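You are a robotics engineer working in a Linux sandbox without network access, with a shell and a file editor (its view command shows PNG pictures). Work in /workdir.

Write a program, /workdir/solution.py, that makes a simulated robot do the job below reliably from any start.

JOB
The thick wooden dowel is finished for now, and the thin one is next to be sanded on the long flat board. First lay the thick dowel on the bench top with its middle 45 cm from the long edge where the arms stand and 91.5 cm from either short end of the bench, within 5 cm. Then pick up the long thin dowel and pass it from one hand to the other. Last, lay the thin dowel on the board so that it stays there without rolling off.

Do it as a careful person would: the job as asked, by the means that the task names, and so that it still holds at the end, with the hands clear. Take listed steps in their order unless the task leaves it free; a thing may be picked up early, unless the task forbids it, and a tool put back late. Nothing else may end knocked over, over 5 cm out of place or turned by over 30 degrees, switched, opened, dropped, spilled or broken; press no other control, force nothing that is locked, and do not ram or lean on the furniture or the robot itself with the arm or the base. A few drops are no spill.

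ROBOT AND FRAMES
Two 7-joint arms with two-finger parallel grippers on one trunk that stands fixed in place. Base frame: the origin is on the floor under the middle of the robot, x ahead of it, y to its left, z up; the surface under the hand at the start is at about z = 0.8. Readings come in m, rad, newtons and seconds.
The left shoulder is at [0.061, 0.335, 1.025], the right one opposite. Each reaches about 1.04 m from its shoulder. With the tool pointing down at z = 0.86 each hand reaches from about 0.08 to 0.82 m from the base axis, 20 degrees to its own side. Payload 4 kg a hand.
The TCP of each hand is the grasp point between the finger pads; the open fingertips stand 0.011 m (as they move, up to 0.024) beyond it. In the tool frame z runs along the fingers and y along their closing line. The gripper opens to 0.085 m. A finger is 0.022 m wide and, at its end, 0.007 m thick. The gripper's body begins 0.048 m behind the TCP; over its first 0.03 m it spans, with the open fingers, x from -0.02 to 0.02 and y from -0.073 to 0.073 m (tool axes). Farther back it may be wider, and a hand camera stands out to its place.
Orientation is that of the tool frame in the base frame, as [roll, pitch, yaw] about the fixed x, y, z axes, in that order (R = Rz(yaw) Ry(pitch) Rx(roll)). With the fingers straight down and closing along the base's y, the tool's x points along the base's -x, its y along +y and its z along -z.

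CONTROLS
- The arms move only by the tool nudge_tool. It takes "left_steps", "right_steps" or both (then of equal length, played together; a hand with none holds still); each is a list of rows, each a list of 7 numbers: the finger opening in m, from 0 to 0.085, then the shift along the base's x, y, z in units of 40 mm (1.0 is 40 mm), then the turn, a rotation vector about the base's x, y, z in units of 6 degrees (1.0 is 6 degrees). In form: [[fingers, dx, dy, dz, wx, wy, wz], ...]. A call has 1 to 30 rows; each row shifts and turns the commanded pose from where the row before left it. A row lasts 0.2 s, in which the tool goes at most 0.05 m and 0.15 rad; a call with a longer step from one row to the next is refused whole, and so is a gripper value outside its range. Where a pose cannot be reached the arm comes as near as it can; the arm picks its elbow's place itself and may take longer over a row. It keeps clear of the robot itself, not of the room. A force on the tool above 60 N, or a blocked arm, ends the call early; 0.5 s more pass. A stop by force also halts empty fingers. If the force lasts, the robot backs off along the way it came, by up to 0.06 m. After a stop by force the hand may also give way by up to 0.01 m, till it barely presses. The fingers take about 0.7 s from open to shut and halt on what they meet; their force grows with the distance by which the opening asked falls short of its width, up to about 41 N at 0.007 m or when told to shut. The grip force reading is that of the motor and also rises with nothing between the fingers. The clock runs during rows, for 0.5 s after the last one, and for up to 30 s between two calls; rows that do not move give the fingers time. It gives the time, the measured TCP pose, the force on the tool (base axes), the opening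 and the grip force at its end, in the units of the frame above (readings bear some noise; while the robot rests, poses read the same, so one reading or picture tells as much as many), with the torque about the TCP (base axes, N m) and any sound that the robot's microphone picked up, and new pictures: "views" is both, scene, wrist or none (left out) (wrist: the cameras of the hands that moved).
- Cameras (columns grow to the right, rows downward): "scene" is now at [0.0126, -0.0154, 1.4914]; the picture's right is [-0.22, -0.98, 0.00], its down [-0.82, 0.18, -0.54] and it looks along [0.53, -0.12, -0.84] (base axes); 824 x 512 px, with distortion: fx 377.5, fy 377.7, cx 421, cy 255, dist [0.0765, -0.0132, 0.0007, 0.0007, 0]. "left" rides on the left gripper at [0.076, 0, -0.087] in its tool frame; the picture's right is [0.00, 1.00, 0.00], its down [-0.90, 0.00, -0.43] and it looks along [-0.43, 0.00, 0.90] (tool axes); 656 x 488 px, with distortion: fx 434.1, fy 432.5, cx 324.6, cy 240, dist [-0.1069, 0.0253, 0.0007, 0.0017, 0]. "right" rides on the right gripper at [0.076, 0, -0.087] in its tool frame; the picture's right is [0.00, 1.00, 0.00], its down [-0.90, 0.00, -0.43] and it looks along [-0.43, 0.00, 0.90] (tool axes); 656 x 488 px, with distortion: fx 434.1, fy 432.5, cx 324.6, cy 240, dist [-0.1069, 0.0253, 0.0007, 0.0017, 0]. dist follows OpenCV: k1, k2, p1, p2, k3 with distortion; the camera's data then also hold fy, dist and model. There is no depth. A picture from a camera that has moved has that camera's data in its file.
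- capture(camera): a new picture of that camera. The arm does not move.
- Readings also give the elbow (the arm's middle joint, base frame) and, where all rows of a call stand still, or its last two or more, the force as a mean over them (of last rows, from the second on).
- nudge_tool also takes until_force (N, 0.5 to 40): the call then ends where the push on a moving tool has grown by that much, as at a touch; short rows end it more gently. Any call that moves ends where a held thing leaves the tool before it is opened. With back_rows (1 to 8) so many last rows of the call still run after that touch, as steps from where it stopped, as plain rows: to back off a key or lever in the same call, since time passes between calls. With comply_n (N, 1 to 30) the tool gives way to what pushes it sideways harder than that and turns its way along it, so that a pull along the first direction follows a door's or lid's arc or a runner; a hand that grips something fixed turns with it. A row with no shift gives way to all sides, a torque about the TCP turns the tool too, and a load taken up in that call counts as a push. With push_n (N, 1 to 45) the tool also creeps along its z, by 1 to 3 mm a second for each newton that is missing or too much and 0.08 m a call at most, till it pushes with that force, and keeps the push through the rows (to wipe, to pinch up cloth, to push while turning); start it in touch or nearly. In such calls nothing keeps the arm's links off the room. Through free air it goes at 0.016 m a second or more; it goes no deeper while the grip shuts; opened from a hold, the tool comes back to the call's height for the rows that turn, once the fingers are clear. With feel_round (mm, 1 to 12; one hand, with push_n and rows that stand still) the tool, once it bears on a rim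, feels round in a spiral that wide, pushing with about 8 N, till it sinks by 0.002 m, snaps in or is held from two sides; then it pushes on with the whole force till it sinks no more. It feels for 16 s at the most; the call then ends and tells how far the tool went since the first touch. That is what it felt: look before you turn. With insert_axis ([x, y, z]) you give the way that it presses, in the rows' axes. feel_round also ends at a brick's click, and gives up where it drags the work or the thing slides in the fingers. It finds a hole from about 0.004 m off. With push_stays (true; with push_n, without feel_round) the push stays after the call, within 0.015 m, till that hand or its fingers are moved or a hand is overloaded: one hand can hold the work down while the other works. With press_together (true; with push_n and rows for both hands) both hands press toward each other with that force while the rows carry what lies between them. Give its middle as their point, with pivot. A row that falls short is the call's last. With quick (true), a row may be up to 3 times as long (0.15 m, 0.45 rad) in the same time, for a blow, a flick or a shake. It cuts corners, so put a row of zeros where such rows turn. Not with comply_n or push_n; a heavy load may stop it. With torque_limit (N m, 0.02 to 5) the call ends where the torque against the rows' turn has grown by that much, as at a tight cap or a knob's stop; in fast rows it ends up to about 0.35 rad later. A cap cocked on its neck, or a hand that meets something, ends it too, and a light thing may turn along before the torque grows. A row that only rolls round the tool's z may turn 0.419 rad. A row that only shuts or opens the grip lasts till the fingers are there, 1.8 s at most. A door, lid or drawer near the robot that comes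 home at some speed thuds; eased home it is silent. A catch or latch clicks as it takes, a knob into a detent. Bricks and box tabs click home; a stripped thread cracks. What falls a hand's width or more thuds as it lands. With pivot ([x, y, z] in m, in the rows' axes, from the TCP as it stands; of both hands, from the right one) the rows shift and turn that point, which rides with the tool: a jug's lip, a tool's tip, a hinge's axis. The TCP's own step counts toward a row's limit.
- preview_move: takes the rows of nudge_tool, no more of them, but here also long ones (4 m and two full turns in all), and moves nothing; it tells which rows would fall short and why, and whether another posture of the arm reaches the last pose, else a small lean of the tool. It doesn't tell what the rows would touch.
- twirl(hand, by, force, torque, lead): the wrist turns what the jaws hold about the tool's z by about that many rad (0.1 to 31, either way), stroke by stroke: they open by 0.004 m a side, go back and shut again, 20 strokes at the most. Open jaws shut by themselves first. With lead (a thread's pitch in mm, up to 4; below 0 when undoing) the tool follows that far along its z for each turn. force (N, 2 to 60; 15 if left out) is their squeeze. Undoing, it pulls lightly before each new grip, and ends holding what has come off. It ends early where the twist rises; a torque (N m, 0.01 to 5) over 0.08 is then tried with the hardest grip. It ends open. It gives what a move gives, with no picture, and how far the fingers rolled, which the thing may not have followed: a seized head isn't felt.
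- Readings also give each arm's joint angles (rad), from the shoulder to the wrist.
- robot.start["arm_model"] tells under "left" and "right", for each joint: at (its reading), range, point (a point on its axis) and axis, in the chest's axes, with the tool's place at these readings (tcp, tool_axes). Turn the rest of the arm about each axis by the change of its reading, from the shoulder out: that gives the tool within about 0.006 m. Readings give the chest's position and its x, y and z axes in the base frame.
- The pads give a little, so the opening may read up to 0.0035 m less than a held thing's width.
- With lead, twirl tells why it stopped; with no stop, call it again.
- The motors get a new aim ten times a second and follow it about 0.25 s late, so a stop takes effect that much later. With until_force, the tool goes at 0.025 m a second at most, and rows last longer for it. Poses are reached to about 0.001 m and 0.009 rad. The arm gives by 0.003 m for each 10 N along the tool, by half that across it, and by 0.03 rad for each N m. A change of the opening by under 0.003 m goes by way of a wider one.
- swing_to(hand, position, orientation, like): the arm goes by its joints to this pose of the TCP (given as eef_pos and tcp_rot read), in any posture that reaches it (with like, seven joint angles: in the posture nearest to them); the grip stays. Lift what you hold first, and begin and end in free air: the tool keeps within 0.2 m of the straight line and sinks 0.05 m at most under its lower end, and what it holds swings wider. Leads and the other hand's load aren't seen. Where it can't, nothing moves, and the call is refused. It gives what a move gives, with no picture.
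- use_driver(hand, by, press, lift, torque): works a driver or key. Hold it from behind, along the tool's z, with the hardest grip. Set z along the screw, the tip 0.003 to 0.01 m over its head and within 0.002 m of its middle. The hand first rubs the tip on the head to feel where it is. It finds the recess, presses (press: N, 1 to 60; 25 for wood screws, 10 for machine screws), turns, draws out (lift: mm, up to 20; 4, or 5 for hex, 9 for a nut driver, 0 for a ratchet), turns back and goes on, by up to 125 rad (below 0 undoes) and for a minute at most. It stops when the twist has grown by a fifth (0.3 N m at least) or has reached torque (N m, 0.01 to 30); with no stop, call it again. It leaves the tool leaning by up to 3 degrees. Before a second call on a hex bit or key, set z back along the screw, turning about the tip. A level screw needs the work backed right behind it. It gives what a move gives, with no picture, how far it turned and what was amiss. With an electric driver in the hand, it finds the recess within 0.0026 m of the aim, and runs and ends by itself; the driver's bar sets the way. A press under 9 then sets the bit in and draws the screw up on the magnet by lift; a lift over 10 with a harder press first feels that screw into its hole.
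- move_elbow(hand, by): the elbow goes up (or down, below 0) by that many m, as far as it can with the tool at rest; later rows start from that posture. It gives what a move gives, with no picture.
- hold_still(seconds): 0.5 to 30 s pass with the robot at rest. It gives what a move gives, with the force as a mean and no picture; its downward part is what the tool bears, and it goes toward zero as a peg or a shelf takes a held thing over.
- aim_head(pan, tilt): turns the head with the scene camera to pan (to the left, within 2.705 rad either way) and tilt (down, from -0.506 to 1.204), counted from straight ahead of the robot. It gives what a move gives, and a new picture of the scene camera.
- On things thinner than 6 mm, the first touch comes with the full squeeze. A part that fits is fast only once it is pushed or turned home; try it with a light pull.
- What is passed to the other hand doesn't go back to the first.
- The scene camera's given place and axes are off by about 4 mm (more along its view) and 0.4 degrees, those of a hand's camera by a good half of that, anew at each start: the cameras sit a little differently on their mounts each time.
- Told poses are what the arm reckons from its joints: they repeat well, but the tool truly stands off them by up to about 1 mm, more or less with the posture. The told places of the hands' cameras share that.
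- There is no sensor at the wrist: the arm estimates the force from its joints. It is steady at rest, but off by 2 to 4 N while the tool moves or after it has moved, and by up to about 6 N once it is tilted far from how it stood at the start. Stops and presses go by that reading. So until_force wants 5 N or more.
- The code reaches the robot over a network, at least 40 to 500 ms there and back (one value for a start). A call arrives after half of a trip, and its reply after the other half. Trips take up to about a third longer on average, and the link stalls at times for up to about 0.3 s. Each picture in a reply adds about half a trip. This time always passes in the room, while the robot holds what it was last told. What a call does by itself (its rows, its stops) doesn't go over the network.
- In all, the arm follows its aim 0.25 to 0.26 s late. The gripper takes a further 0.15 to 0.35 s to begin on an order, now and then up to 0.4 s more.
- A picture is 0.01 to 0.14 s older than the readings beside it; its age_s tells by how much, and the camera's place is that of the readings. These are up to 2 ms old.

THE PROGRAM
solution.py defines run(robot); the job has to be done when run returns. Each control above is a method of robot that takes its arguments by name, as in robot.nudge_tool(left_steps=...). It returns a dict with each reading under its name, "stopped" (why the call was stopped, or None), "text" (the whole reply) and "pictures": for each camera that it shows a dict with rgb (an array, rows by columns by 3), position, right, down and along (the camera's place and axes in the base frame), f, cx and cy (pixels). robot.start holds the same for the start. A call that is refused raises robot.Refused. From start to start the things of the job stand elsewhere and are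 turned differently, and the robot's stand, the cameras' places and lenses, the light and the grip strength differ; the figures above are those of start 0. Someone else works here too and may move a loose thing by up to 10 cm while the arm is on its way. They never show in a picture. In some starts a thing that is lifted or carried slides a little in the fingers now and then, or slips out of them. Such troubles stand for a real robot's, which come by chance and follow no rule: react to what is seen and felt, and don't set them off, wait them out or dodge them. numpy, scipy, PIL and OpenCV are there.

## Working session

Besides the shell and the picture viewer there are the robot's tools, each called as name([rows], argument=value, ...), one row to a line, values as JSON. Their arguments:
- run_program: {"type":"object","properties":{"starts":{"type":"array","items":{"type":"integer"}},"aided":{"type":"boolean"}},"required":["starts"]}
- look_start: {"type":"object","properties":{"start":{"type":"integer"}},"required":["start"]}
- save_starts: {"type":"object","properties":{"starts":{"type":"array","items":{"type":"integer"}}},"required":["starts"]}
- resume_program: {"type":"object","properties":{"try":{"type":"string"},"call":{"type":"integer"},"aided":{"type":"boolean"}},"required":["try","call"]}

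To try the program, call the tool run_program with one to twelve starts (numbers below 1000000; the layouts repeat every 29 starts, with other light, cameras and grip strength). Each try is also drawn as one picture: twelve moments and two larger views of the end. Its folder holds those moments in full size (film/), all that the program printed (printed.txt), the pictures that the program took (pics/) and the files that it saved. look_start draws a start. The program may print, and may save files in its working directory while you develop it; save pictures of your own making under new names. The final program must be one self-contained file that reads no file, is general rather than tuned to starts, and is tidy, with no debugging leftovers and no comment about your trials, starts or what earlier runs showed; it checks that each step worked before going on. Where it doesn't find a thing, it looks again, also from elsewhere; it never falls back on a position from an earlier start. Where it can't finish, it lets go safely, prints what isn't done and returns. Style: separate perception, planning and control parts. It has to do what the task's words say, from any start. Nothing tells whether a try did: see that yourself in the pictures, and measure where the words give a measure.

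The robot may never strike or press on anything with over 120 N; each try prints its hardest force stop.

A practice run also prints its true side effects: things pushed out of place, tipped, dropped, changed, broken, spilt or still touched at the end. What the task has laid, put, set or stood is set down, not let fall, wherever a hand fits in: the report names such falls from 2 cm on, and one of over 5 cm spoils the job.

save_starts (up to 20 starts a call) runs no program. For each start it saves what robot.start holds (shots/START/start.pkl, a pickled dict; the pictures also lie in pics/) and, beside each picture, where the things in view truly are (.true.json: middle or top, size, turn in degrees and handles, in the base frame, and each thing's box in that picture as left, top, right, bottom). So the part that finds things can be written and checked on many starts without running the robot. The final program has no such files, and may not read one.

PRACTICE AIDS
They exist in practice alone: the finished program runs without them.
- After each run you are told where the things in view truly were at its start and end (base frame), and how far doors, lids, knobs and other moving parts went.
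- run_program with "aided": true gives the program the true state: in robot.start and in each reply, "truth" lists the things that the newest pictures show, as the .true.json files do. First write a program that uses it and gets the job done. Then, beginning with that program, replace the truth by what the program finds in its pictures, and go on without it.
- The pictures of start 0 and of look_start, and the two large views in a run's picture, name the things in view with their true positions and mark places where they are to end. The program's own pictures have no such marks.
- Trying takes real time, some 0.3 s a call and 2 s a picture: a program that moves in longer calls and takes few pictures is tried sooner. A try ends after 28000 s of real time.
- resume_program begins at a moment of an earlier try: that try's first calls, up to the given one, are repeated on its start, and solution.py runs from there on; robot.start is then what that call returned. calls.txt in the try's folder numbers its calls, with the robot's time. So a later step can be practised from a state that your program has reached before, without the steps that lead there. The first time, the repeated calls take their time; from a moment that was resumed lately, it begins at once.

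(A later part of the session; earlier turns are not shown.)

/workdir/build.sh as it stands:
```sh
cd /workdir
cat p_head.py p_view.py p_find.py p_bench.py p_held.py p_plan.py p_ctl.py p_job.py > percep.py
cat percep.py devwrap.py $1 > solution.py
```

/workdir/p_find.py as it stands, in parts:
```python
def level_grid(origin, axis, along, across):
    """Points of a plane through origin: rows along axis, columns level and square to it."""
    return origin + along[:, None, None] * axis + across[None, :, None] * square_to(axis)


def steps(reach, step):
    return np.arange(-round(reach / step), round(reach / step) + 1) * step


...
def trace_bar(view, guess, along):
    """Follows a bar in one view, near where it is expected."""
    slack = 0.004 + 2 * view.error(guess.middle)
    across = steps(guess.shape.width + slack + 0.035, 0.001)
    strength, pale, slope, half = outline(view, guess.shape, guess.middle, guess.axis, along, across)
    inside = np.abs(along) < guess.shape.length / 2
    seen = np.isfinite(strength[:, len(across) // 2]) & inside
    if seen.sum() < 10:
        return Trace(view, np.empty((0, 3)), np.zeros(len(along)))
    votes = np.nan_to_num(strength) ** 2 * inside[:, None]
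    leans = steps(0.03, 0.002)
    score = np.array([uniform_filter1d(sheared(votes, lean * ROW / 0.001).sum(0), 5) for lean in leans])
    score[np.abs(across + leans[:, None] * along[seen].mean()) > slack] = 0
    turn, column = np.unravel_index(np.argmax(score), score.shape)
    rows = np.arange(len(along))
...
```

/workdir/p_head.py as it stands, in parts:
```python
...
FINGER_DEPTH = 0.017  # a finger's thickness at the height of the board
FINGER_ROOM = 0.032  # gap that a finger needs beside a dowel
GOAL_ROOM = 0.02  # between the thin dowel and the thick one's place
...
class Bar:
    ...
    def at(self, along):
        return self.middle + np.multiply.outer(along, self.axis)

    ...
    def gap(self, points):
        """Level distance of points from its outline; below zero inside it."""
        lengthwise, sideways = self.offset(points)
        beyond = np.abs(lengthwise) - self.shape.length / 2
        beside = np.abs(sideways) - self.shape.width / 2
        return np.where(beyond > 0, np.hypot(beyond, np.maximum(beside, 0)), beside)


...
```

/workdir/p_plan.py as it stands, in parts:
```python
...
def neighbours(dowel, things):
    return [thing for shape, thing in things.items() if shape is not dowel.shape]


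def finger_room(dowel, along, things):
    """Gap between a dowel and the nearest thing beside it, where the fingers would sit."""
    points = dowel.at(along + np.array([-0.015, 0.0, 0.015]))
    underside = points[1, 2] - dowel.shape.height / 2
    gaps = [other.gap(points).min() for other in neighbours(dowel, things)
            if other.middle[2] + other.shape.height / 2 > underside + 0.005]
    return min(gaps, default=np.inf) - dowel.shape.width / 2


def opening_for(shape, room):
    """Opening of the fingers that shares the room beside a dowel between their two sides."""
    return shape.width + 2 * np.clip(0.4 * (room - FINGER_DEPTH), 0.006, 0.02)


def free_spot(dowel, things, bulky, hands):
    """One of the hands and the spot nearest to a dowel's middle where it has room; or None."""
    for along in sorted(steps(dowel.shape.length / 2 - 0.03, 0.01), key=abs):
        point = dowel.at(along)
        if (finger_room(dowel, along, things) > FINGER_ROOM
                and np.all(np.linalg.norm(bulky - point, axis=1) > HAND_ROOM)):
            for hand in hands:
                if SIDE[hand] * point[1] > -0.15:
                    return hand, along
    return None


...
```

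```bash
cd /workdir && cat p_ctl.py p_job.py; cat devwrap.py mkinj.py
```

```text
# ------------------------------------------------------------------- control

class Setback(Exception):
    """A step did not work as planned."""


class Arms:
    """Moves the hands and keeps the newest readings."""

    def __init__(self, robot):
        self.robot = robot
        self.reading = robot.start
        self.opening = dict.fromkeys(HANDS, WIDE_OPEN)

    def pose(self, hand):
        return tool_pose(self.reading, hand)

    def width(self, hand):
        return self.reading[f"{hand}_width"]

    def holds(self, hand, shape):
        return self.opening[hand] == 0 and -0.002 < self.width(hand) - shape.width < 0.003

    def _travel(self, hand, pose, stride, eased, **options):
        """Goes along a straight line by at most stride a row; returns why it stopped, if it did."""
        place, turn = self.pose(hand)
        shift, twist = pose[0] - place, (pose[1] * turn.inv()).as_rotvec()
        rows = max(np.linalg.norm(shift) / stride, np.linalg.norm(twist) / min(3 * stride, 0.14))
        shares = np.ones(max(int(np.ceil(rows * (1.4 if eased else 1))), 2))
        if eased:
            shares = 0.4 + np.sin(np.pi * (np.arange(len(shares)) + 0.5) / len(shares))
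        step = np.r_[shift / 0.04, twist / np.radians(6)] / shares.sum()
        rows = [[self.opening[hand], *(step * share).tolist()] for share in shares]
        for first in range(0, len(rows), 30):
            self.reading = self.robot.nudge_tool(**{f"{hand}_steps": rows[first:first + 30]}, **options)
            if self.reading["stopped"]:
                break
        return self.reading["stopped"]

    def move(self, hand, pose, stride=FREE_STRIDE):
        """Goes to a pose through free air."""
        stopped = self._travel(hand, pose, stride, eased=True)
        place, turn = self.pose(hand)
        if np.linalg.norm(place - pose[0]) > 0.005 or (turn * pose[1].inv()).magnitude() > 0.04:
            raise Setback(f"the {hand} hand did not get to its aim ({stopped or 'out of reach'})")

    def approach(self, hand, pose):
        """Goes slowly to a pose close to other things, stopping at any touch."""
        stopped = self._travel(hand, pose, 0.005, eased=False, until_force=10)
        if np.linalg.norm(self.pose(hand)[0] - pose[0]) > 0.004:
            raise Setback(f"the {hand} hand met something on its way ({stopped})")

    def feel_down(self, hand, depth):
        """Sinks by up to depth; tells whether the hand or its load came to bear."""
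        place, turn = self.pose(hand)
        return bool(self._travel(hand, (place - depth * UP, turn), 0.002, eased=False, until_force=7))

    def grip(self, hand, opening, rows=2):
        self.opening[hand] = opening
        self.reading = self.robot.nudge_tool(**{f"{hand}_steps": [[opening, 0, 0, 0, 0, 0, 0]] * rows})

    def release(self, hand):
        """Opens a little first, so that a round thing comes to rest between the fingers, then rises."""
        width = self.width(hand)
        self.grip(hand, min(width + 0.006, WIDE_OPEN), rows=4)
        self.grip(hand, min(width + 0.025, WIDE_OPEN), rows=3)
        self.rise(hand)

    def rise(self, hand):
        """Draws back along the fingers; goes on after a stop, as for a thing that has left them."""
        for _ in range(3):
            place, turn = self.pose(hand)
            if place[2] < CLEAR_Z - 0.02:
                self._travel(hand, (place - turn.apply([0, 0, CLEAR_Z - place[2]]), turn), 0.015, eased=True)

    def let_go(self, hand):
        """Sets down whatever the hand holds, right where it is."""
        if self.opening[hand] == 0 and self.width(hand) > 0.005:
            self.feel_down(hand, self.pose(hand)[0][2] - BENCH_Z - 0.01)
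            self.release(hand)

    def park(self, hand, place=PARK):
        """Brings an empty hand up to its lookout, in a posture with the elbow high."""
        side = SIDE[hand]
        target = place * [1, side, 1]
        if np.linalg.norm(self.pose(hand)[0] - target) < 0.01 and self.opening[hand] == WIDE_OPEN:
            return
        self.rise(hand)
        self.opening[hand] = WIDE_OPEN
        now, turn = self.pose(hand)
        over = np.array([PARK[0], side * np.clip(side * now[1], 0.2, PARK[1]), PARK[2]])
        self._travel(hand, (over, turn), FREE_STRIDE, eased=True)
        angles = [np.pi, 0.0, side * np.pi / 2]
        try:
            self.reading = self.robot.swing_to(hand=hand, position=target.tolist(),
                                               orientation=angles, like=PARK_JOINTS)
        except self.robot.Refused:
            self._travel(hand, (target, Rotation.from_euler("xyz", angles)), FREE_STRIDE, eased=True)


class Eyes:
    """Takes pictures and turns them into views."""

    def __init__(self, robot, arms):
        self.robot, self.arms = robot, arms

    def _view(self, camera, reply):
        capsules = robot_capsules(self.robot.start["arm_model"], self.arms.reading, camera)
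        return View(camera, reply["pictures"][camera], capsules)

    def view(self, camera):
        return self._view(camera, self.robot.capture(camera=camera))

    def look(self):
        """The head's view and those of both hands."""
        return [self.view(camera) for camera in ("scene", *HANDS)]

    def look_around(self, pan):
        """The hands' views and the head's to both sides and ahead."""
        views = [self._view("scene", self.robot.aim_head(pan=side, tilt=HEAD_TILT)) for side in (pan, -pan, 0.0)]
        return views + [self.view(hand) for hand in HANDS]


# ------------------------------------------------------------------- the job

class Job:
    """Looks at how things stand, does the first step that is still open, and looks again."""

    def __init__(self, robot):
        self.robot = robot
        self.arms = Arms(robot)
        self.eyes = Eyes(robot, self.arms)
        self.bench = self.clutter = self.bulky = None
        self.seen = {}
        self.passed = False
        self.laid = set()
        self.open_steps = [LAY_THICK, PASS_THIN, LAY_THIN]

    def update(self, views, *shapes):
        """Finds the board and the given dowels; tells whether all of them showed."""
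        for shape in (BOARD, *shapes):
            board = None if shape is BOARD else self.seen[BOARD]
            bar = find_bar(views, shape, board, near=self.seen.get(shape))
            if bar is None:
                return False
            self.seen[shape] = bar
        return True

    def locate(self, shape):
        """Where a thing is now, seen from where the hands are."""
        dowels = [shape] if shape.round else []
        if not (self.update(self.eyes.look(), *dowels) or self.update(self.eyes.look_around(0.3), *dowels)):
            raise Setback(f"the {shape.name} is out of sight")
        return self.seen[shape]

    def survey(self):
        """Finds everything with the hands out of the way, from several lookouts if need be."""
        for place, pan in LOOKOUTS:
            for hand in HANDS:
                self.arms.park(hand, place)
            views = self.eyes.look_around(pan)
            if self.update(views, THICK, THIN):
                self.bench = self.bench or find_bench(views, self.seen[BOARD].middle)
                if self.bench:
                    self.clutter, self.bulky = find_clutter(views, self.bench, self.seen.values())
                    return
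        raise Setback("the bench, the board and the dowels could not all be found")

    def pick(self, hand, shape, along):
        """Closes a hand on a dowel where it rests; returns the grasp."""
        arms, bar = self.arms, self.seen[shape]
        grasp = Grasp.planned(hand, shape, along, TIP_CLEARANCE[shape])
        arms.opening[hand] = shape.width + 0.04
        for _ in range(4):
            arms.move(hand, grasp.pose(bar.raised(HOVER)))
            aimed, bar = bar, self.locate(shape)
            if bar.distance(aimed) < 0.015:
                break
        else:
            raise Setback(f"the {shape.name} does not stay in place")
        room = finger_room(bar, along, self.seen)
        if room < FINGER_ROOM - 0.008:
            raise Setback(f"the fingers have no room beside the {shape.name}")
        opening = arms.opening[hand] = opening_for(shape, room)
        arms.approach(hand, grasp.pose(bar.raised(0.006)))
        support = 0.0
        if arms.feel_down(hand, 0.025):
            support = arms.pose(hand)[0][2] - fingertip_reach(opening) - bar.at(along)[2] + shape.height / 2
        note("support", support)
        aimed, bar = bar, self.locate(shape)
        if bar.distance(aimed) > 0.04 or abs(bar.offset(aimed.at(along))[1]) > opening / 2 or support > 0.004:
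            raise Setback(f"the {shape.name} is not between the fingers")
        bar = bar.raised(support if support > -0.006 else 0.0)
        arms.move(hand, grasp.pose(bar), SLOW_STRIDE)
        self.laid.discard(shape)
        arms.grip(hand, 0.0)
        self.check_hold(grasp)
        return grasp

    def check_hold(self, grasp):
        if not self.arms.holds(grasp.hand, grasp.shape):
            raise Setback(f"the {grasp.hand} hand does not hold the {grasp.shape.name}")

    def held(self, grasp):
        return grasp.bar(self.arms.pose(grasp.hand))

    def carry(self, grasp, bar, stride=CARRY_STRIDE):
        try:
            self.arms.move(grasp.hand, grasp.pose(bar), stride)
        finally:
            self.check_hold(grasp)

    def lift(self, grasp):
        self.carry(grasp, self.held(grasp).at_height(CARRY_Z[grasp.shape]), SLOW_STRIDE)

    def bring_over(self, grasp, goal):
        for place in route(self.held(grasp), goal.at_height(CARRY_Z[grasp.shape]), self.clutter):
            self.carry(grasp, place)

    def lower(self, grasp, goal):
        try:
            self.arms.approach(grasp.hand, grasp.pose(goal.raised(LOW)))
        finally:
            self.check_hold(grasp)

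    def level(self, grasp, place, correction):
        """Measures how the dowel has slid or tipped in the fingers, and brings it back to place."""
        pose = self.arms.pose(grasp.hand)
        view = self.eyes.view("scene")
        view.axes = correction.apply(view.axes)
        bar = find_held(view, grasp.bar(pose), pose[1].apply([0, 1, 0]))
        if bar is None:
            return grasp
        found = grasp.fitted(bar, pose)
        note("level", grasp, found)
        if abs(found.above - grasp.above) > 0.015:
            return grasp
        if abs(found.pitch) > 0.25 or abs(found.along) > 0.12:
            raise Setback(f"the {grasp.shape.name} has shifted too far in the fingers")
        self.carry(found, place, SLOW_STRIDE)
        return found

    def set_down(self, grasp):
        """Lowers the dowel from just over its place till it bears, and lets go."""
        bears = self.arms.feel_down(grasp.hand, LOW + 0.012)
        self.check_hold(grasp)
        if not bears:
            raise Setback(f"nothing bears the {grasp.shape.name}")
        self.seen[grasp.shape] = self.held(grasp)
        self.arms.release(grasp.hand)
        self.laid.add(grasp.shape)

    def make_room(self, ways):
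        """Draws a dowel sideways over the bench, in the first of these ways that a hand can take."""
        for dowel, shift in ways:
            hands = [RECEIVER] if dowel.shape is THIN and self.passed else [GIVER, RECEIVER]
            spot = free_spot(dowel, self.seen, self.bulky, hands)
            if spot:
                hand, along = spot
                grasp = self.pick(hand, dowel.shape, along)
                self.arms.approach(hand, grasp.pose(self.held(grasp).shifted(shift).raised(0.001)))
                self.seen[dowel.shape] = self.held(grasp)
                self.arms.release(hand)
                return
        raise Setback("no way was found to make room between the things")

    def lay_thick(self):
        """Takes the thick dowel to its place, or back if the thin one has come in the way."""
        goal = thick_goal(self.bench)
        grasp = self.pick("left", THICK, 0.0)
        origin = self.held(grasp)
        self.lift(grasp)
        self.bring_over(grasp, goal)
        if self.update(self.eyes.look(), THIN) and clearance(self.seen[THIN], goal) < GOAL_ROOM / 2:
            goal = origin
            self.bring_over(grasp, goal)
        self.lower(grasp, goal)
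        self.set_down(grasp)

    def pass_thin(self, along):
        """Picks the thin dowel up with the giver; returns the receiver's grasp."""
        arms = self.arms
        giver = self.pick(GIVER, THIN, along)
        correction = sight_correction(self.eyes.view("scene"), self.held(giver), self.seen[BOARD])
        self.lift(giver)
        place = handover_place(self.seen[BOARD], self.seen[THICK], self.clutter)
        self.bring_over(giver, place)
        receiver = Grasp.planned(RECEIVER, THIN, SIDE[RECEIVER] * HAND_GAP / 2, 0.0)
        arms.opening[RECEIVER] = THIN.width + 0.04
        arms.move(RECEIVER, replace(receiver, along=receiver.along + SIDE[RECEIVER] * 0.04).pose(place.raised(0.06)))
        giver = self.level(giver, place, correction)
        receiver = replace(receiver, along=giver.along + SIDE[RECEIVER] * HAND_GAP)
        arms.approach(RECEIVER, receiver.pose(self.held(giver)))
        self.check_hold(giver)
        arms.grip(RECEIVER, 0.0)
        self.check_hold(receiver)
        arms.grip(GIVER, THIN.width + 0.04, rows=5)
        self.check_hold(receiver)
        self.passed = True
        now, turn = arms.pose(GIVER)
        arms.move(GIVER, (now + 0.06 * UP + SIDE[GIVER] * 0.04 * place.axis, turn), CARRY_STRIDE)
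        arms.park(GIVER)
        self.check_hold(receiver)
        return self.level(receiver, place, correction)

    def lay_thin(self, grasp):
        """Brings the held thin dowel onto the board, following the board if that is moved."""
        goal = thin_goal(self.seen[BOARD], self.clutter)
        for _ in range(4):
            self.bring_over(grasp, goal)
            aimed, goal = goal, thin_goal(self.locate(BOARD), self.clutter)
            if goal.distance(aimed) > 0.015:
                continue
            self.lower(grasp, goal)
            aimed, goal = goal, thin_goal(self.locate(BOARD), self.clutter)
            if goal.distance(aimed) < 0.015:
                self.set_down(grasp)
                return
            self.lift(grasp)
        raise Setback("the board does not stay in place")

    def thin_rests(self):
        """Whether the thin dowel lies on the board and stays there."""
        if not lies_on(self.seen[THIN], self.seen[BOARD]):
            return False
        before = self.locate(THIN)
        self.robot.hold_still(seconds=3)
        after = self.locate(THIN)
        return lies_on(after, self.seen[BOARD]) and abs(before.offset(after.middle)[1]) < 0.003

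    def review(self):
        self.survey()
        done = {LAY_THICK: THICK in self.laid and lies_at(self.seen[THICK], thick_goal(self.bench)),
                PASS_THIN: self.passed,
                LAY_THIN: self.passed and THIN in self.laid and self.thin_rests()}
        self.open_steps = [step for step in done if not done[step]]

    def advance(self):
        """Does the first open step, or makes the room that it needs."""
        step = self.open_steps[0]
        along = SIDE[GIVER] * HAND_GAP / 2 if step == PASS_THIN else 0.0
        shape = THICK if step == LAY_THICK else THIN
        ways = ways_to_make_room(shape, along, self.seen, self.bench, self.clutter)
        if ways is not None:
            self.make_room(ways)
        elif step == LAY_THICK:
            self.lay_thick()
        elif step == PASS_THIN:
            self.lay_thin(self.pass_thin(along))
        else:
            grasp = self.pick(RECEIVER, THIN, along)
            self.lift(grasp)
            self.lay_thin(grasp)

    def let_go(self):
        """Sets down what is held. Of two hands on the thin dowel, the receiver lets go first."""
        if all(self.arms.opening[hand] == 0 for hand in HANDS):
            self.arms.release(RECEIVER if self.arms.holds(GIVER, THIN) else GIVER)
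        for hand in HANDS:
            self.arms.let_go(hand)


def run(robot):
    job = Job(robot)
    for rounds_left in reversed(range(MAX_ROUNDS)):
        try:
            job.review()
            if not job.open_steps or not rounds_left:
                break
            job.advance()
        except (Setback, robot.Refused) as trouble:
            print(f"Setback: {trouble}")
            job.let_go()
    print("Not done: " + "; ".join(job.open_steps) if job.open_steps else "The job is done.")


import json as _json, sys as _sys, inspect as _inspect, builtins as _b
_out=open('trace.txt','w'); _R=[None]
def note(*a):
    def f(x):
        if isinstance(x,Grasp): return f'G({x.hand} al{x.along*1000:.1f} ab{x.above*1000:.1f} p{np.degrees(x.pitch):.2f})'
        if isinstance(x,float): return f'{x:.4f}'
        return str(x)
    _b.print(f'[{_R[0].n}]',*map(f,a),file=_out,flush=True)
def print(*a):
    note(*a); _b.print(*[str(x)[:110] for x in a])
class _Log:
    def __init__(s,robot):
        s._r=robot; s.start=robot.start; s.Refused=robot.Refused; s.n=0; _R[0]=s
        s.f=open('log.jsonl','w'); s.put('start',{},robot.start)
    def put(s,name,kw,r):
        d={k:v for k,v in r.items() if k not in('pictures',)}
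        fr=_sys._getframe(2); st=[]
        while fr: st.append(fr.f_code.co_name); fr=fr.f_back
        st=st[:st.index('run')] if 'run' in st else st
        d['cams']=list(r.get('pictures',{}) or {}); d['n']=s.n; d['call']=name; d['tag']='/'.join(x for x in st[::-1] if x[0] not in '_<'); d['kw']={k:v for k,v in kw.items() if 'steps' not in k}
        s.f.write(_json.dumps(d,default=lambda o:o.tolist())+'\n'); s.f.flush()
    def __getattr__(s,name):
        def call(**kw):
            r=getattr(s._r,name)(**kw); s.n+=1; s.put(name,kw,r); return r
        return call
_find_bar=find_bar
def find_bar(views,shape,board,near=None):
    b=_find_bar(views,shape,board,near)
    note('found',shape.name,None if b is None else _json.dumps([*b.middle.round(4),round(np.degrees(b.yaw),2),round(np.degrees(np.arcsin(b.axis[2])),1)]))
    return b
_find_bench=find_bench
def find_bench(*a):
    b=_find_bench(*a); note('bench',b and (b.at(.45).round(4),b.axis.round(3))); return b
_run=run
def run(robot):
    _run(_Log(robot))
"""python mkinj.py "{layout:[(suffix,share),...]}" ["{layout:(depth of thin, hide)}"] ["{layout:(dx,dy)}"]"""
import sys
plan=sys.argv[1]; pre=sys.argv[2] if len(sys.argv)>2 else '{}'; fake=sys.argv[3] if len(sys.argv)>3 else '{}'
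open('inj.py','w').write(f'''
_LAY={open('layouts2.txt').read()}
_PLAN={plan}; _PRE={pre}; _FAKE={fake}
_mv=Arms._travel; _S={{}}
def _stack():
    fr=_sys._getframe(1); st=[]
    while fr: st.append(fr.f_code.co_name); fr=fr.f_back
    return '/'.join(st[::-1])
def _key(robot):
    if 'k' not in _S:
        T={{t['name']:t for t in robot.start['truth']}}; v=np.array(T['thin dowel']['centre'][:2]+T['thick four-spot dowel']['centre'][:2])
        _S['k']=min(_LAY,key=lambda s:np.linalg.norm(v-_LAY[s])); _S['todo']=list(_PLAN.get(_S['k'],[])); note('plan',_S['k'],_S['todo'],_PRE.get(_S['k']),_FAKE.get(_S['k']))
    return _S['k']
def _travel(self,hand,pose,stride,eased,**o):
    _key(self.robot)
    share=None
    if _S['todo'] and _S['todo'][0][0] in _stack() and 'bring_over' in _stack():
        T={{t['name']:t for t in self.robot.start['truth']}}; ref,off=_S['todo'][0][1:]
        x=T['thin dowel' if ref=='N' else 'thick four-spot dowel']['centre'][0]+off+(.015 if ref=='B' else 0)
        x0=self.pose(hand)[0][0]; share=(x-x0)/(pose[0][0]-x0+1e-9)
    if share is not None and 0<=share<=1:
        _S['todo'].pop(0); w=self.width(hand); real=self.robot
        class Drop:
            def nudge_tool(s,**kw):
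                rows=np.array(kw[hand+'_steps']); d=np.cumsum(np.linalg.norm(rows[:,1:4],axis=1)); k=min(np.searchsorted(d,share*d[-1]),len(rows)-1)
                rows[k:,0]=w+.006
                real.nudge_tool(**{{hand+'_steps':rows[:k+3].tolist()}})
                r=real.nudge_tool(**{{hand+'_steps':[[0,0,0,0,0,0,0]]*2}}); note('injected drop'); return r
        self.robot=Drop()
        try: return _mv(self,hand,pose,stride,eased,**o)
        finally: self.robot=real
    return _mv(self,hand,pose,stride,eased,**o)
Arms._travel=_travel
_adv=Job.advance
def advance(self):
    k=_key(self.robot)
    if k in _PRE and 'pre' not in _S:
        _S['pre']=1; depth,hide=_PRE[k]; old=self.seen[THIN]
        self.make_room([(old,depth-self.bench.depth(old.middle))]); note('pre-moved'); self.review()
        if hide: self.seen[THIN]=old
    if k in _FAKE:
        sh=THICK if self.open_steps[0]==LAY_THICK else THIN
        if sh not in _S: _S[sh]=1; self.seen[sh]=replace(self.seen[sh],middle=self.seen[sh].middle+np.r_[_FAKE[k],0]); note('faked')
    return _adv(self)
Job.advance=advance
_mr=Job.make_room
def make_room(self,ways):
    note('make room',[(b.shape.name,round(float(s),3)) for b,s in ways]); return _mr(self,ways)
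Job.make_room=make_room
''')
```

```bash
cd /workdir && ls runs/016* | head -30; cat rep.py | head -60; cat hist.py; cat dbg2.py; cat ev4.py
```

```text
runs/016_start1:
calls.txt
film
film.png
log.jsonl
pics
printed.txt
solution.py
trace.txt

runs/016_start10:
calls.txt
film
film.png
log.jsonl
pics
printed.txt
solution.py
trace.txt

runs/016_start12:
calls.txt
film
film.png
log.jsonl
pics
printed.txt
solution.py
trace.txt

"""summary of a dev run: python rep.py [-v] run..."""
import sys,json,re,numpy as np
from data import *
from scipy.spatial.transform import Rotation as R
verbose='-v' in sys.argv
NM={'thick dowel':K,'thin dowel':N,'board':B}
def c(t): return np.array(t['centre']) if 'centre' in t else np.array(t['top'])-[0,0,.019]
for run in [a for a in sys.argv[1:] if a[0]!='-']:
    L=load(run); T=open(run+'/trace.txt').read().splitlines(); aided='truth' in L[0]
    worst={}; out=[]
    for l in T:
        m=re.match(r'\[(\d+)\] found (thick dowel|thin dowel|board) (.*)',l)
        if m:
            d=L[int(m[1])]
            if m[3]=='None': out.append(l+' '+d['tag']); continue
            v=json.loads(m[3]); t=tr(d,NM[m[2]]) if aided else None
            if t:
                y=np.radians(t['yaw']%180); e=np.array(v[:3])-c(t)
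                e=np.array([e@[np.cos(y),np.sin(y),0],e@[np.sin(y),-np.cos(y),0],e[2]])*1000; e=np.r_[e,(v[3]-t['yaw']+90)%180-90]
                w=worst.setdefault(m[2],np.zeros(4)); w[:]=np.where(abs(e)>abs(w),e,w)
                if verbose or abs(e[0])>15 or abs(e[1])>6 or abs(e[2])>4 or abs(e[3])>1.5: out.append(f'{l} err {e.round(1)} {d["tag"]}')
            elif verbose: out.append(l+' '+d['tag'])
        elif 'level' in l: out.append(re.sub(r'G\([^)]*\) ','',l,count=1))
        elif 'bench' in l and not verbose and 'Setback' not in l and 'Not' not in l: pass
        else: out.append(l)
    S=[d for d in L if 'left_elbow' in d]
    print('==',run,'grip',max(max(d['left_gripper_force'],d['right_gripper_force']) for d in S),'t',S[-1]['time'],'min elbow z',min(d['left_elbow'][2] for d in S),min(d['right_elbow'][2] for d in S),'q7',min(d['left_joint angles'][6] for d in S[2:]),min(d['right_joint angles'][6] for d in S[2:]))
    if aided: print('   worst',{k:v.round(1).tolist() for k,v in worst.items()})
    print('   '+('\n   ' if verbose else ' | ').join(out))
    prev={}
    for d in L:
        st=d.get('stopped')
        if st and 'as much as was asked' not in st: print('   stop',d['n'],d['tag'],st[:150])
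        snd=[l for l in d.get('text','').split('\n') if re.search('sound|heard|thud',l)]
        if snd: print('   sound',d['n'],d['tag'],snd)
        if aided and 'left_width' in d:
            for t in d.get('truth',[]):
                if t['name'] in (K,N,B):
                    held=any(d[h+'_gripper_force']>10 and d[h+'_width']>.005 for h in('left','right'))
                    p=prev.get(t['name'])
                    if p is not None and np.linalg.norm(c(t)-p[0])>.008 and not (held or p[1]) : print('   moved',d['n'],d['tag'],t['name'],p[0],c(t),t['yaw'],t.get('tilt'))
                    prev[t['name']]=(c(t),held)
import sys,numpy as np
from data import *
from scipy.spatial.transform import Rotation as R
L=load(sys.argv[1]); a,b=int(sys.argv[2]),int(sys.argv[3]); name={'K':K,'N':N}[sys.argv[4]] if len(sys.argv)>4 else N
for d in L[a:b]:
    t=[t for t in d.get('truth',[]) if t['name']==name]
    if 'left_width' in d or (t and d['kw'].get('camera')=='scene'):
        s=d['state']
        print(d['n'],s['time'],'/'.join(d['tag'].split('/')[1:])[-26:],*(f"{h[0]}{np.round(s[h+'_eef_pos'],3)} w{s[h+'_width']} g{s[h+'_gripper_force']}" for h in('left','right') if s[h+'_eef_pos'][2]<1.1),(t[0]['centre'],t[0]['yaw'],t[0]['tilt']) if t else '')
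import sys,numpy as np,percep as P
from data import *
run,n,name=sys.argv[1],int(sys.argv[2]),{'K':K,'N':N,'B':B}[sys.argv[3]]; gs,gh=(float(x) for x in (sys.argv[4:6] or (1,1)))
L=load(run); g=[]
for d in L[n::-1]:
    if d['cams'] and 'look' in d['tag'] and (not g or d['cams']!=['right']): g.insert(0,d)
    else: break
def mk(d):
    c=d['cams'][0]; p=pic(d['paths'][c]); p['rgb']=np.clip(p['rgb']*(gs if c=='scene' else gh),0,255).round().astype(np.uint8)
    return P.View(c,p,P.robot_capsules(L[0]['arm_model'],d['state'],c))
V=[mk(d) for d in g]; t=tbar(P,tr(L[n],name)); board=tbar(P,tr(L[n],B)) if name!=B else None
print('from truth',P.fit_bar(V,t,board))
for z in (.8,.838):
    b=P.search_bar(V,t.shape,np.r_[P.WORK_CENTRE[:2],z+t.shape.height/2],P.heading(np.pi/2),.4); print(z,b.middle.round(3),np.degrees(b.yaw).round(1),P.fit_bar(V,b,board)[0])
along=P.steps(t.shape.length/2+.2,P.ROW); ims=[]
for v in V:
    across=P.steps(.06,.001); G=P.level_grid(t.middle,t.axis,along,across)
    rgb=np.nan_to_num(np.exp(v.sample(v.colour,G))-12).clip(0,255).astype(np.uint8)[...,::-1]
    st=P.outline(v,t.shape,t.middle,t.axis,along,across)[0]; s=np.dstack([np.nan_to_num(st)*255]*3); s[np.isnan(st)]=(120,0,0)
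    pr=P.trace_bar(v,t,along).presence; b=np.zeros((len(along),20,3)); b[:,:,1]=np.clip(pr,0,1)[:,None]*255; b[:,:,2]=np.clip(-pr,0,1)[:,None]*255
    ims+=[rgb,s.astype(np.uint8),b.astype(np.uint8)]
cv2.imwrite('v/a.png',cv2.resize(np.hstack(ims),None,fx=1.3,fy=2))
"""replay logged looks: python ev4.py [gain=..] [only=survey|locate] [first] runs..."""
import sys,glob,time,importlib,numpy as np
from data import *
from multiprocessing import Pool
opt=dict(a.split('=') for a in sys.argv[1:] if '=' in a); runs=[a for a in sys.argv[1:] if '=' not in a]
P=importlib.import_module(opt.get('mod','percep'))
gs,gh=float(opt.get('gs',1)),float(opt.get('gh',1))
def groups(L):
    g=[]
    for d in L[1:]:
        if d['cams'] and 'look' in d['tag']:
            g.append(d)
            if d['cams']==['right']: yield g; g=[]
        else: g=[]
def mk(L,d):
    c=d['cams'][0]; p=pic(d['paths'][c]); p['rgb']=np.clip(p['rgb']*(gs if c=='scene' else gh),0,255).round().astype(np.uint8)
    return P.View(c,p,P.robot_capsules(L[0]['arm_model'],d['state'],c))
def work(run):
    cv2.setNumThreads(1); L=load(run); out=[]; seen=0
    for g in groups(L):
        d=g[-1]; survey='survey' in d['tag']
        if opt.get('only') and opt['only'] not in d['tag']: continue
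        if 'first' in opt and seen>=int(opt['first']): break
        seen+=1
        V=[mk(L,x) for x in g]; board=None
        held=d['state']['left_gripper_force']>10 or d['state']['right_gripper_force']>10
        names=(B,K,N) if survey else (B,) if 'lay_thin' in d['tag'] else (B,N) if held or 'thin' in d['tag'] else (B,K) if 'thick' in d['tag'] else (B,)
        for n in names:
            t=tbar(P,tr(d,n)); near=None if survey and seen==1 else t
            b=P.find_bar(V,t.shape,board,near)
            if n==B: board=b or t
            if b is None: out.append((run,d['n'],d['tag'],n,-1,0,0,0,0)); continue
            sh=P.fit_bar(V,b,None if n==B else board)[0]; a,c=t.offset(b.middle)
            out.append((run,d['n'],d['tag'],n,sh,a*1000,c*1000,(b.middle[2]-t.middle[2])*1000,(np.degrees(b.yaw-t.yaw)+90)%180-90))
    return out
if __name__=='__main__':
    t0=time.time(); R=sum(Pool(2).map(work,runs,1),[])
    for r in R:
        if r[4]<float(opt.get('low',.45)) or abs(r[5])>20 or abs(r[6])>7 or abs(r[7])>4: print(r[0][5:],r[1],r[2][-34:],r[3][:5],np.round(r[4:],2).tolist())
    for n in (B,K,N):
        A=np.array([r[4:] for r in R if r[3]==n])
        if len(A): print(n,len(A),'share pct0,5,50',np.percentile(A[:,0],[0,5,50]).round(2),'abs err 50',np.median(abs(A[:,1:]),0).round(1),'95',np.percentile(abs(A[:,1:]),95,0).round(1),'max',abs(A[:,1:]).max(0).round(1))
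    print(round(time.time()-t0),'s')
```

```bash
cd /workdir && sh build.sh && python rep.py -v runs/016_start12 | cut -c1-200 | head -50; python dbg2.py runs/016_start12 18 K
```

```text
== runs/016_start12 grip 42.9 t 263.2 min elbow z 1.367 1.3541 q7 -2.896 -1.344
   worst {'board': [4.1, 10.0, 0.0, -1.3], 'thick dowel': [3.9, 2.3, 0.0, 0.6], 'thin dowel': [6.9, 4.3, 0.0, 0.4]}
   [0] plan 12 [('lay_thick', 'N', -0.02)] None None
   [9] found board [0.2327, -0.0299, 0.819, 93.19, 0.0] err [2.  1.8 0.  0.2] review/survey/look_around/view
   [9] found thick dowel [0.2177, 0.082, 0.854, 92.57, 0.0] err [3.9 1.8 0.  0.6] review/survey/look_around/view
   [9] found thin dowel [0.4421, -0.214, 0.808, 91.42, 0.0] err [4.9 4.2 0.  0.4] review/survey/look_around/view
   [9] bench (array([0.5984, 0.0502, 0.8   ]), array([-0.005,  1.   ,  0.   ]))
   [13] found board [0.2324, -0.0279, 0.819, 93.27, 0.0] err [4.  1.6 0.  0.3] advance/advance/lay_thick/pick/locate/look/view
   [13] found thick dowel [0.2155, 0.08, 0.854, 92.46, 0.0] err [ 2.  -0.4  0.   0.5] advance/advance/lay_thick/pick/locate/look/view
   [15] support -0.0003
   [18] found board [0.2373, -0.0297, 0.819, 92.03, 0.0] err [ 2.   6.4  0.  -1. ] advance/advance/lay_thick/pick/locate/look/view
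   [18] found thick dowel None advance/advance/lay_thick/pick/locate/look/view
   [23] found board [0.2397, -0.0276, 0.819, 91.68, 0.0] err [ 3.9  8.9  0.  -1.3] advance/advance/lay_thick/pick/locate/look_around/view
   [23] found thick dowel [0.2154, 0.08, 0.854, 92.47, 0.0] err [ 2.  -0.5  0.   0.5] advance/advance/lay_thick/pick/locate/look_around/view
   [30] injected drop
   [30] Setback: the left hand does not hold the thick dowel
   [38] found board [0.2408, -0.0276, 0.819, 92.88, 0.0] err [ 3.9 10.   0.  -0.1] review/survey/look_around/view
   [38] found thick dowel [0.292, 0.0111, 0.816, 92.9, 0.0] err [ 1.   2.1  0.  -0.1] review/survey/look_around/view
   [38] found thin dowel [0.4421, -0.214, 0.808, 91.35, 0.0] err [4.9 4.2 0.  0.4] review/survey/look_around/view
   [38] make room [('thick dowel', 0.05)]
   [38] Setback: no way was found to make room between the things
   [43] found board [0.2407, -0.0275, 0.819, 92.88, 0.0] err [ 4.   9.9  0.  -0.1] review/survey/look_around/view
   [43] found thick dowel [0.2919, 0.0131, 0.816, 92.91, 0.0] err [ 3.   2.1  0.  -0.1] review/survey/look_around/view
   [43] found thin dowel [0.4421, -0.214, 0.808, 91.35, 0.0] err [4.9 4.2 0.  0.4] review/survey/look_around/view
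   [43] make room [('thick dowel', 0.05)]
   [43] Setback: no way was found to make room between the things
   [48] found board [0.2408, -0.0275, 0.819, 92.88, 0.0] err [ 4.  10.   0.  -0.1] review/survey/look_around/view
   [48] found thick dowel [0.2919, 0.0131, 0.816, 92.92, 0.0] err [ 3.   2.1  0.  -0.1] review/survey/look_around/view
   [48] found thin dowel [0.4421, -0.214, 0.808, 91.36, 0.0] err [4.9 4.2 0.  0.4] review/survey/look_around/view
   [48] make room [('thick dowel', 0.05)]
   [48] Setback: no way was found to make room between the things
   [53] found board [0.2408, -0.0295, 0.819, 92.88, 0.0] err [ 2.   9.9  0.  -0.1] review/survey/look_around/view
   [53] found thick dowel [0.2918, 0.0131, 0.816, 92.87, 0.0] err [ 3.   2.   0.  -0.1] review/survey/look_around/view
   [53] found thin dowel [0.4421, -0.214, 0.808, 91.35, 0.0] err [4.9 4.2 0.  0.4] review/survey/look_around/view
   [53] make room [('thick dowel', 0.05)]
   [53] Setback: no way was found to make room between the things
   [58] found board [0.2407, -0.0275, 0.819, 92.88, 0.0] err [ 4.   9.9  0.  -0.1] review/survey/look_around/view
   [58] found thick dowel [0.2919, 0.0134, 0.816, 92.92, 0.0] err [ 3.3  2.1  0.  -0.1] review/survey/look_around/view
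   [58] found thin dowel [0.4421, -0.214, 0.808, 91.35, 0.0] err [4.9 4.2 0.  0.4] review/survey/look_around/view
   [58] make room [('thick dowel', 0.05)]
   [58] Setback: no way was found to make room between the things
   [63] found board [0.2409, -0.0295, 0.819, 92.89, 0.0] err [ 2.  10.   0.  -0.1] review/survey/look_around/view
   [63] found thick dowel [0.2918, 0.0134, 0.816, 92.92, 0.0] err [ 3.3  2.   0.  -0.1] review/survey/look_around/view
   [63] found thin dowel [0.4421, -0.214, 0.808, 91.36, 0.0] err [4.9 4.2 0.  0.4] review/survey/look_around/view
   [63] make room [('thick dowel', 0.05)]
   [63] Setback: no way was found to make room between the things
   [68] found board [0.2408, -0.0275, 0.819, 92.88, 0.0] err [ 4.  10.   0.  -0.1] review/survey/look_around/view
   [68] found thick dowel [0.292, 0.012, 0.816, 92.92, 0.0] err [ 1.9  2.1  0.  -0.1] review/survey/look_around/view
   [68] found thin dowel [0.4421, -0.214, 0.808, 91.36, 0.0] err [4.9 4.2 0.  0.4] review/survey/look_around/view
   [68] make room [('thick dowel', 0.05)]
from truth (np.float64(0.2156610102451003), Bar(shape=Shape(name='thick dowel', length=0.762, width=0.032, height=0.032, round=True), middle=array([0.215024  , 0.07796617, 0.854     ]), axis=array([-0.04496536,  0.99898855,  0.        ])))
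0.8 [0.244 0.12  0.816] 91.8 0.20793891243791282
0.838 [0.221 0.078 0.854] 92.3 0.2141428809741882
```

View /workdir/v/a.png

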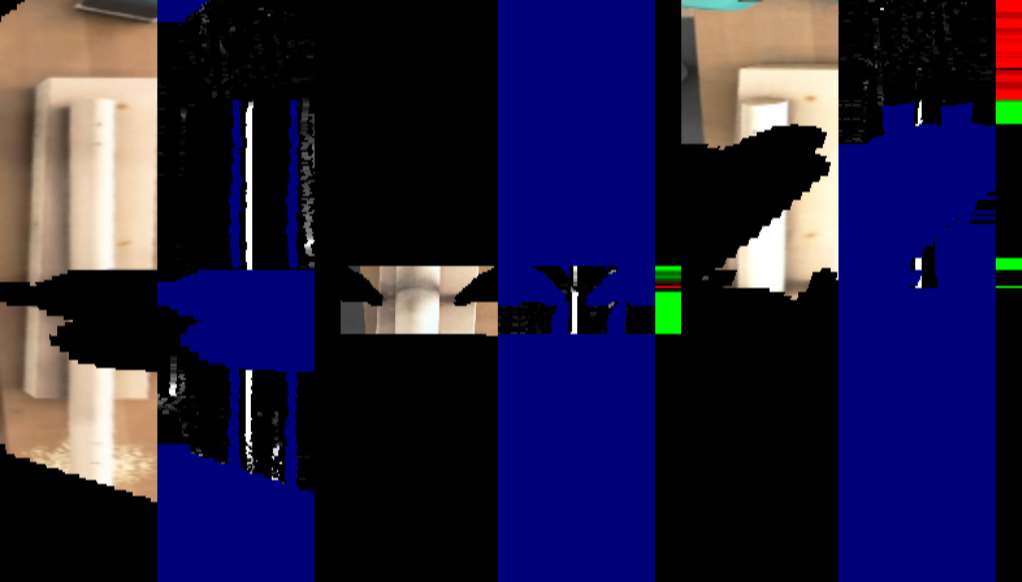

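```bash
cd /workdir && python dbg2.py runs/016_start12 38 B
```

```text
from truth (np.float64(0.4910806646187029), Bar(shape=Shape(name='board', length=0.66, width=0.089, height=0.038, round=False), middle=array([ 0.23362053, -0.02182212,  0.819     ]), axis=array([-0.08272733,  0.99657222,  0.        ])))
0.8 [ 0.239 -0.024  0.819] 93.2 0.5969965897187764
0.838 [ 0.235 -0.048  0.857] 95.9 0.48196148136456474
```

View /workdir/v/a.png

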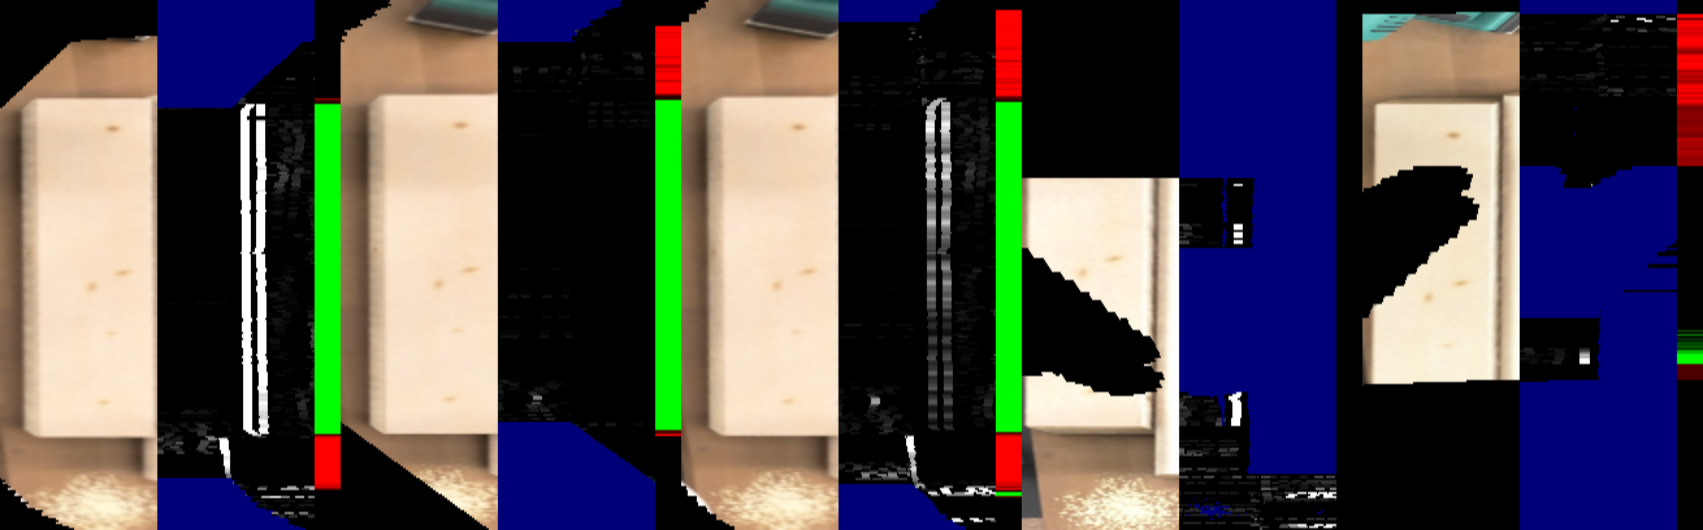

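```bash
cd /workdir && python - <<'E'
import re
def sub(f,a,b):
    s=open(f).read(); assert s.count(a)==1,(f,a,s.count(a)); open(f,'w').write(s.replace(a,b))
sub('p_find.py',"seen = np.isfinite(strength[:, len(across) // 2]) & inside","seen = np.isfinite(strength[:, np.abs(across) < slack]).any(1) & inside")
s=open('p_plan.py').read()
a=s.index('def finger_room'); b=s.index('def opening_for')
s=s[:a]+'''def finger_room(dowel, along, things, lane=FINGER_LANE):
    """Gap between a dowel and the nearest thing beside it, in the lane where the fingers close."""
    point, across = dowel.at(along), steps(0.1, 0.001)
    track = level_grid(point, dowel.axis, steps(lane, lane), across)
    taken = np.zeros(len(across), bool)
    for other in neighbours(dowel, things):
        if other.middle[2] + other.shape.height / 2 > point[2] - dowel.shape.height / 2 + 0.005:
            taken |= np.any(other.gap(track) < 0, axis=0)
    return np.abs(across[taken]).min(initial=across[-1]) - dowel.shape.width / 2


'''+s[b:]
open('p_plan.py','w').write(s)
sub('p_plan.py','''    for along in sorted(steps(dowel.shape.length / 2 - 0.03, 0.01), key=abs):
        point = dowel.at(along)
        if (finger_room(dowel, along, things) > FINGER_ROOM
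''','''    for along in sorted(steps(dowel.shape.length / 2 - 0.015, 0.005), key=abs):
        point = dowel.at(along)
        if (finger_room(dowel, along, things, FINGER_LANE + 0.012) > FINGER_ROOM
''')
sub('p_head.py',"FINGER_ROOM = 0.032","FINGER_LANE = 0.018  # half a finger's width, with a margin\nFINGER_ROOM = 0.032")
E
sh build.sh; ls runs | tr '\n' ' '; python ev4.py runs/016_start* 2>&1 | tail -40
```

```text
003_start0 004_start0 004_start3 005_start1 005_start12 005_start13 005_start2 005_start25 005_start26 005_start4 005_start5 005_start6 005_start7 005_start8 005_start9 006_start15 006_start7 007_start39 007_start40 007_start43 007_start45 007_start46 007_start47 007_start48 007_start49 007_start50 007_start51 007_start52 007_start53 008_start58 008_start59 008_start60 008_start61 008_start62 009_start1 009_start15 009_start25 009_start3 009_start5 009_start9 015_start211 015_start228 015_start251 015_start257 015_start259 015_start264 015_start269 015_start271 015_start283 015_start286 016_start1 016_start10 016_start12 016_start13 016_start20 016_start22 016_start5 016_start7 016_start12 23 thick/pick/locate/look_around/view backe [0.47, 6.0, 8.09, 0.0, -1.11]
016_start12 38 review/survey/look_around/view backe [0.45, 10.01, 3.45, 0.0, 1.74]
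016_start12 48 review/survey/look_around/view backe [0.44, 10.0, 2.78, 0.0, 1.8]
016_start12 53 review/survey/look_around/view backe [0.42, 7.95, 2.94, 0.0, 1.76]
016_start12 58 review/survey/look_around/view backe [0.42, 5.95, 2.91, 0.0, 1.78]
016_start12 63 review/survey/look_around/view backe [0.44, 8.04, 3.27, 0.0, 1.8]
016_start12 88 review/survey/look_around/view backe [0.44, 8.02, 2.72, 0.0, 1.81]
016_start12 98 review/survey/look_around/view backe [0.43, 4.23, 9.99, 0.0, -0.11]
016_start12 103 review/survey/look_around/view backe [0.42, 8.02, 3.28, 0.0, 1.76]
016_start12 108 review/survey/look_around/view backe [0.45, 9.99, 2.86, 0.0, 1.75]
016_start13 18 ce/lay_thick/pick/locate/look/view backe [0.73, -2.01, 7.86, 0.0, -1.55]
backer board top 154 share pct0,5,50 [0.42 0.45 0.81] abs err 50 [4.  1.5 0.  0.2] 95 [8.  3.4 0.  1.8] max [10. 10.  0.  2.]
thick four-spot dowel 83 share pct0,5,50 [0.53 0.62 0.85] abs err 50 [4.  0.8 0.  0.3] 95 [8.5 2.5 0.  0.6] max [14.   3.8  0.   0.7]
thin dowel 95 share pct0,5,50 [0.82 0.84 0.92] abs err 50 [4.  1.2 0.  0.3] 95 [8.  4.2 0.  0.5] max [14.   4.2  0.   0.7]
217 s
```

```bash
cd /workdir && python mkinj.py "{12:[('lay_thick','N',-.02)],4:[('lay_thick','B',.09)],25:[('lay_thin','B',.1)],9:[('pass_thin','N',.0),('lay_thin','B',.08)]}" "{3:(.44,1)}" "{2:(.06,.07),6:(-.08,-.05),8:(.0,.1)}" && sh build.sh inj.py && python -c "
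import ast;ast.parse(open('solution.py').read())"; cat layouts2.txt | cut -c1-300
```

```text
{0: [0.489, -0.183, 0.266, 0.078], 1: [0.51, -0.082, 0.316, 0.078], 2: [0.423, -0.195, 0.216, 0.028], 3: [0.45, -0.005, 0.216, 0.128], 4: [0.489, -0.179, 0.266, 0.078], 5: [0.484, -0.11, 0.266, 0.078], 6: [0.541, -0.004, 0.316, 0.128], 7: [0.456, -0.116, 0.216, 0.128], 8: [0.527, -0.163, 0.316, 0.02
```

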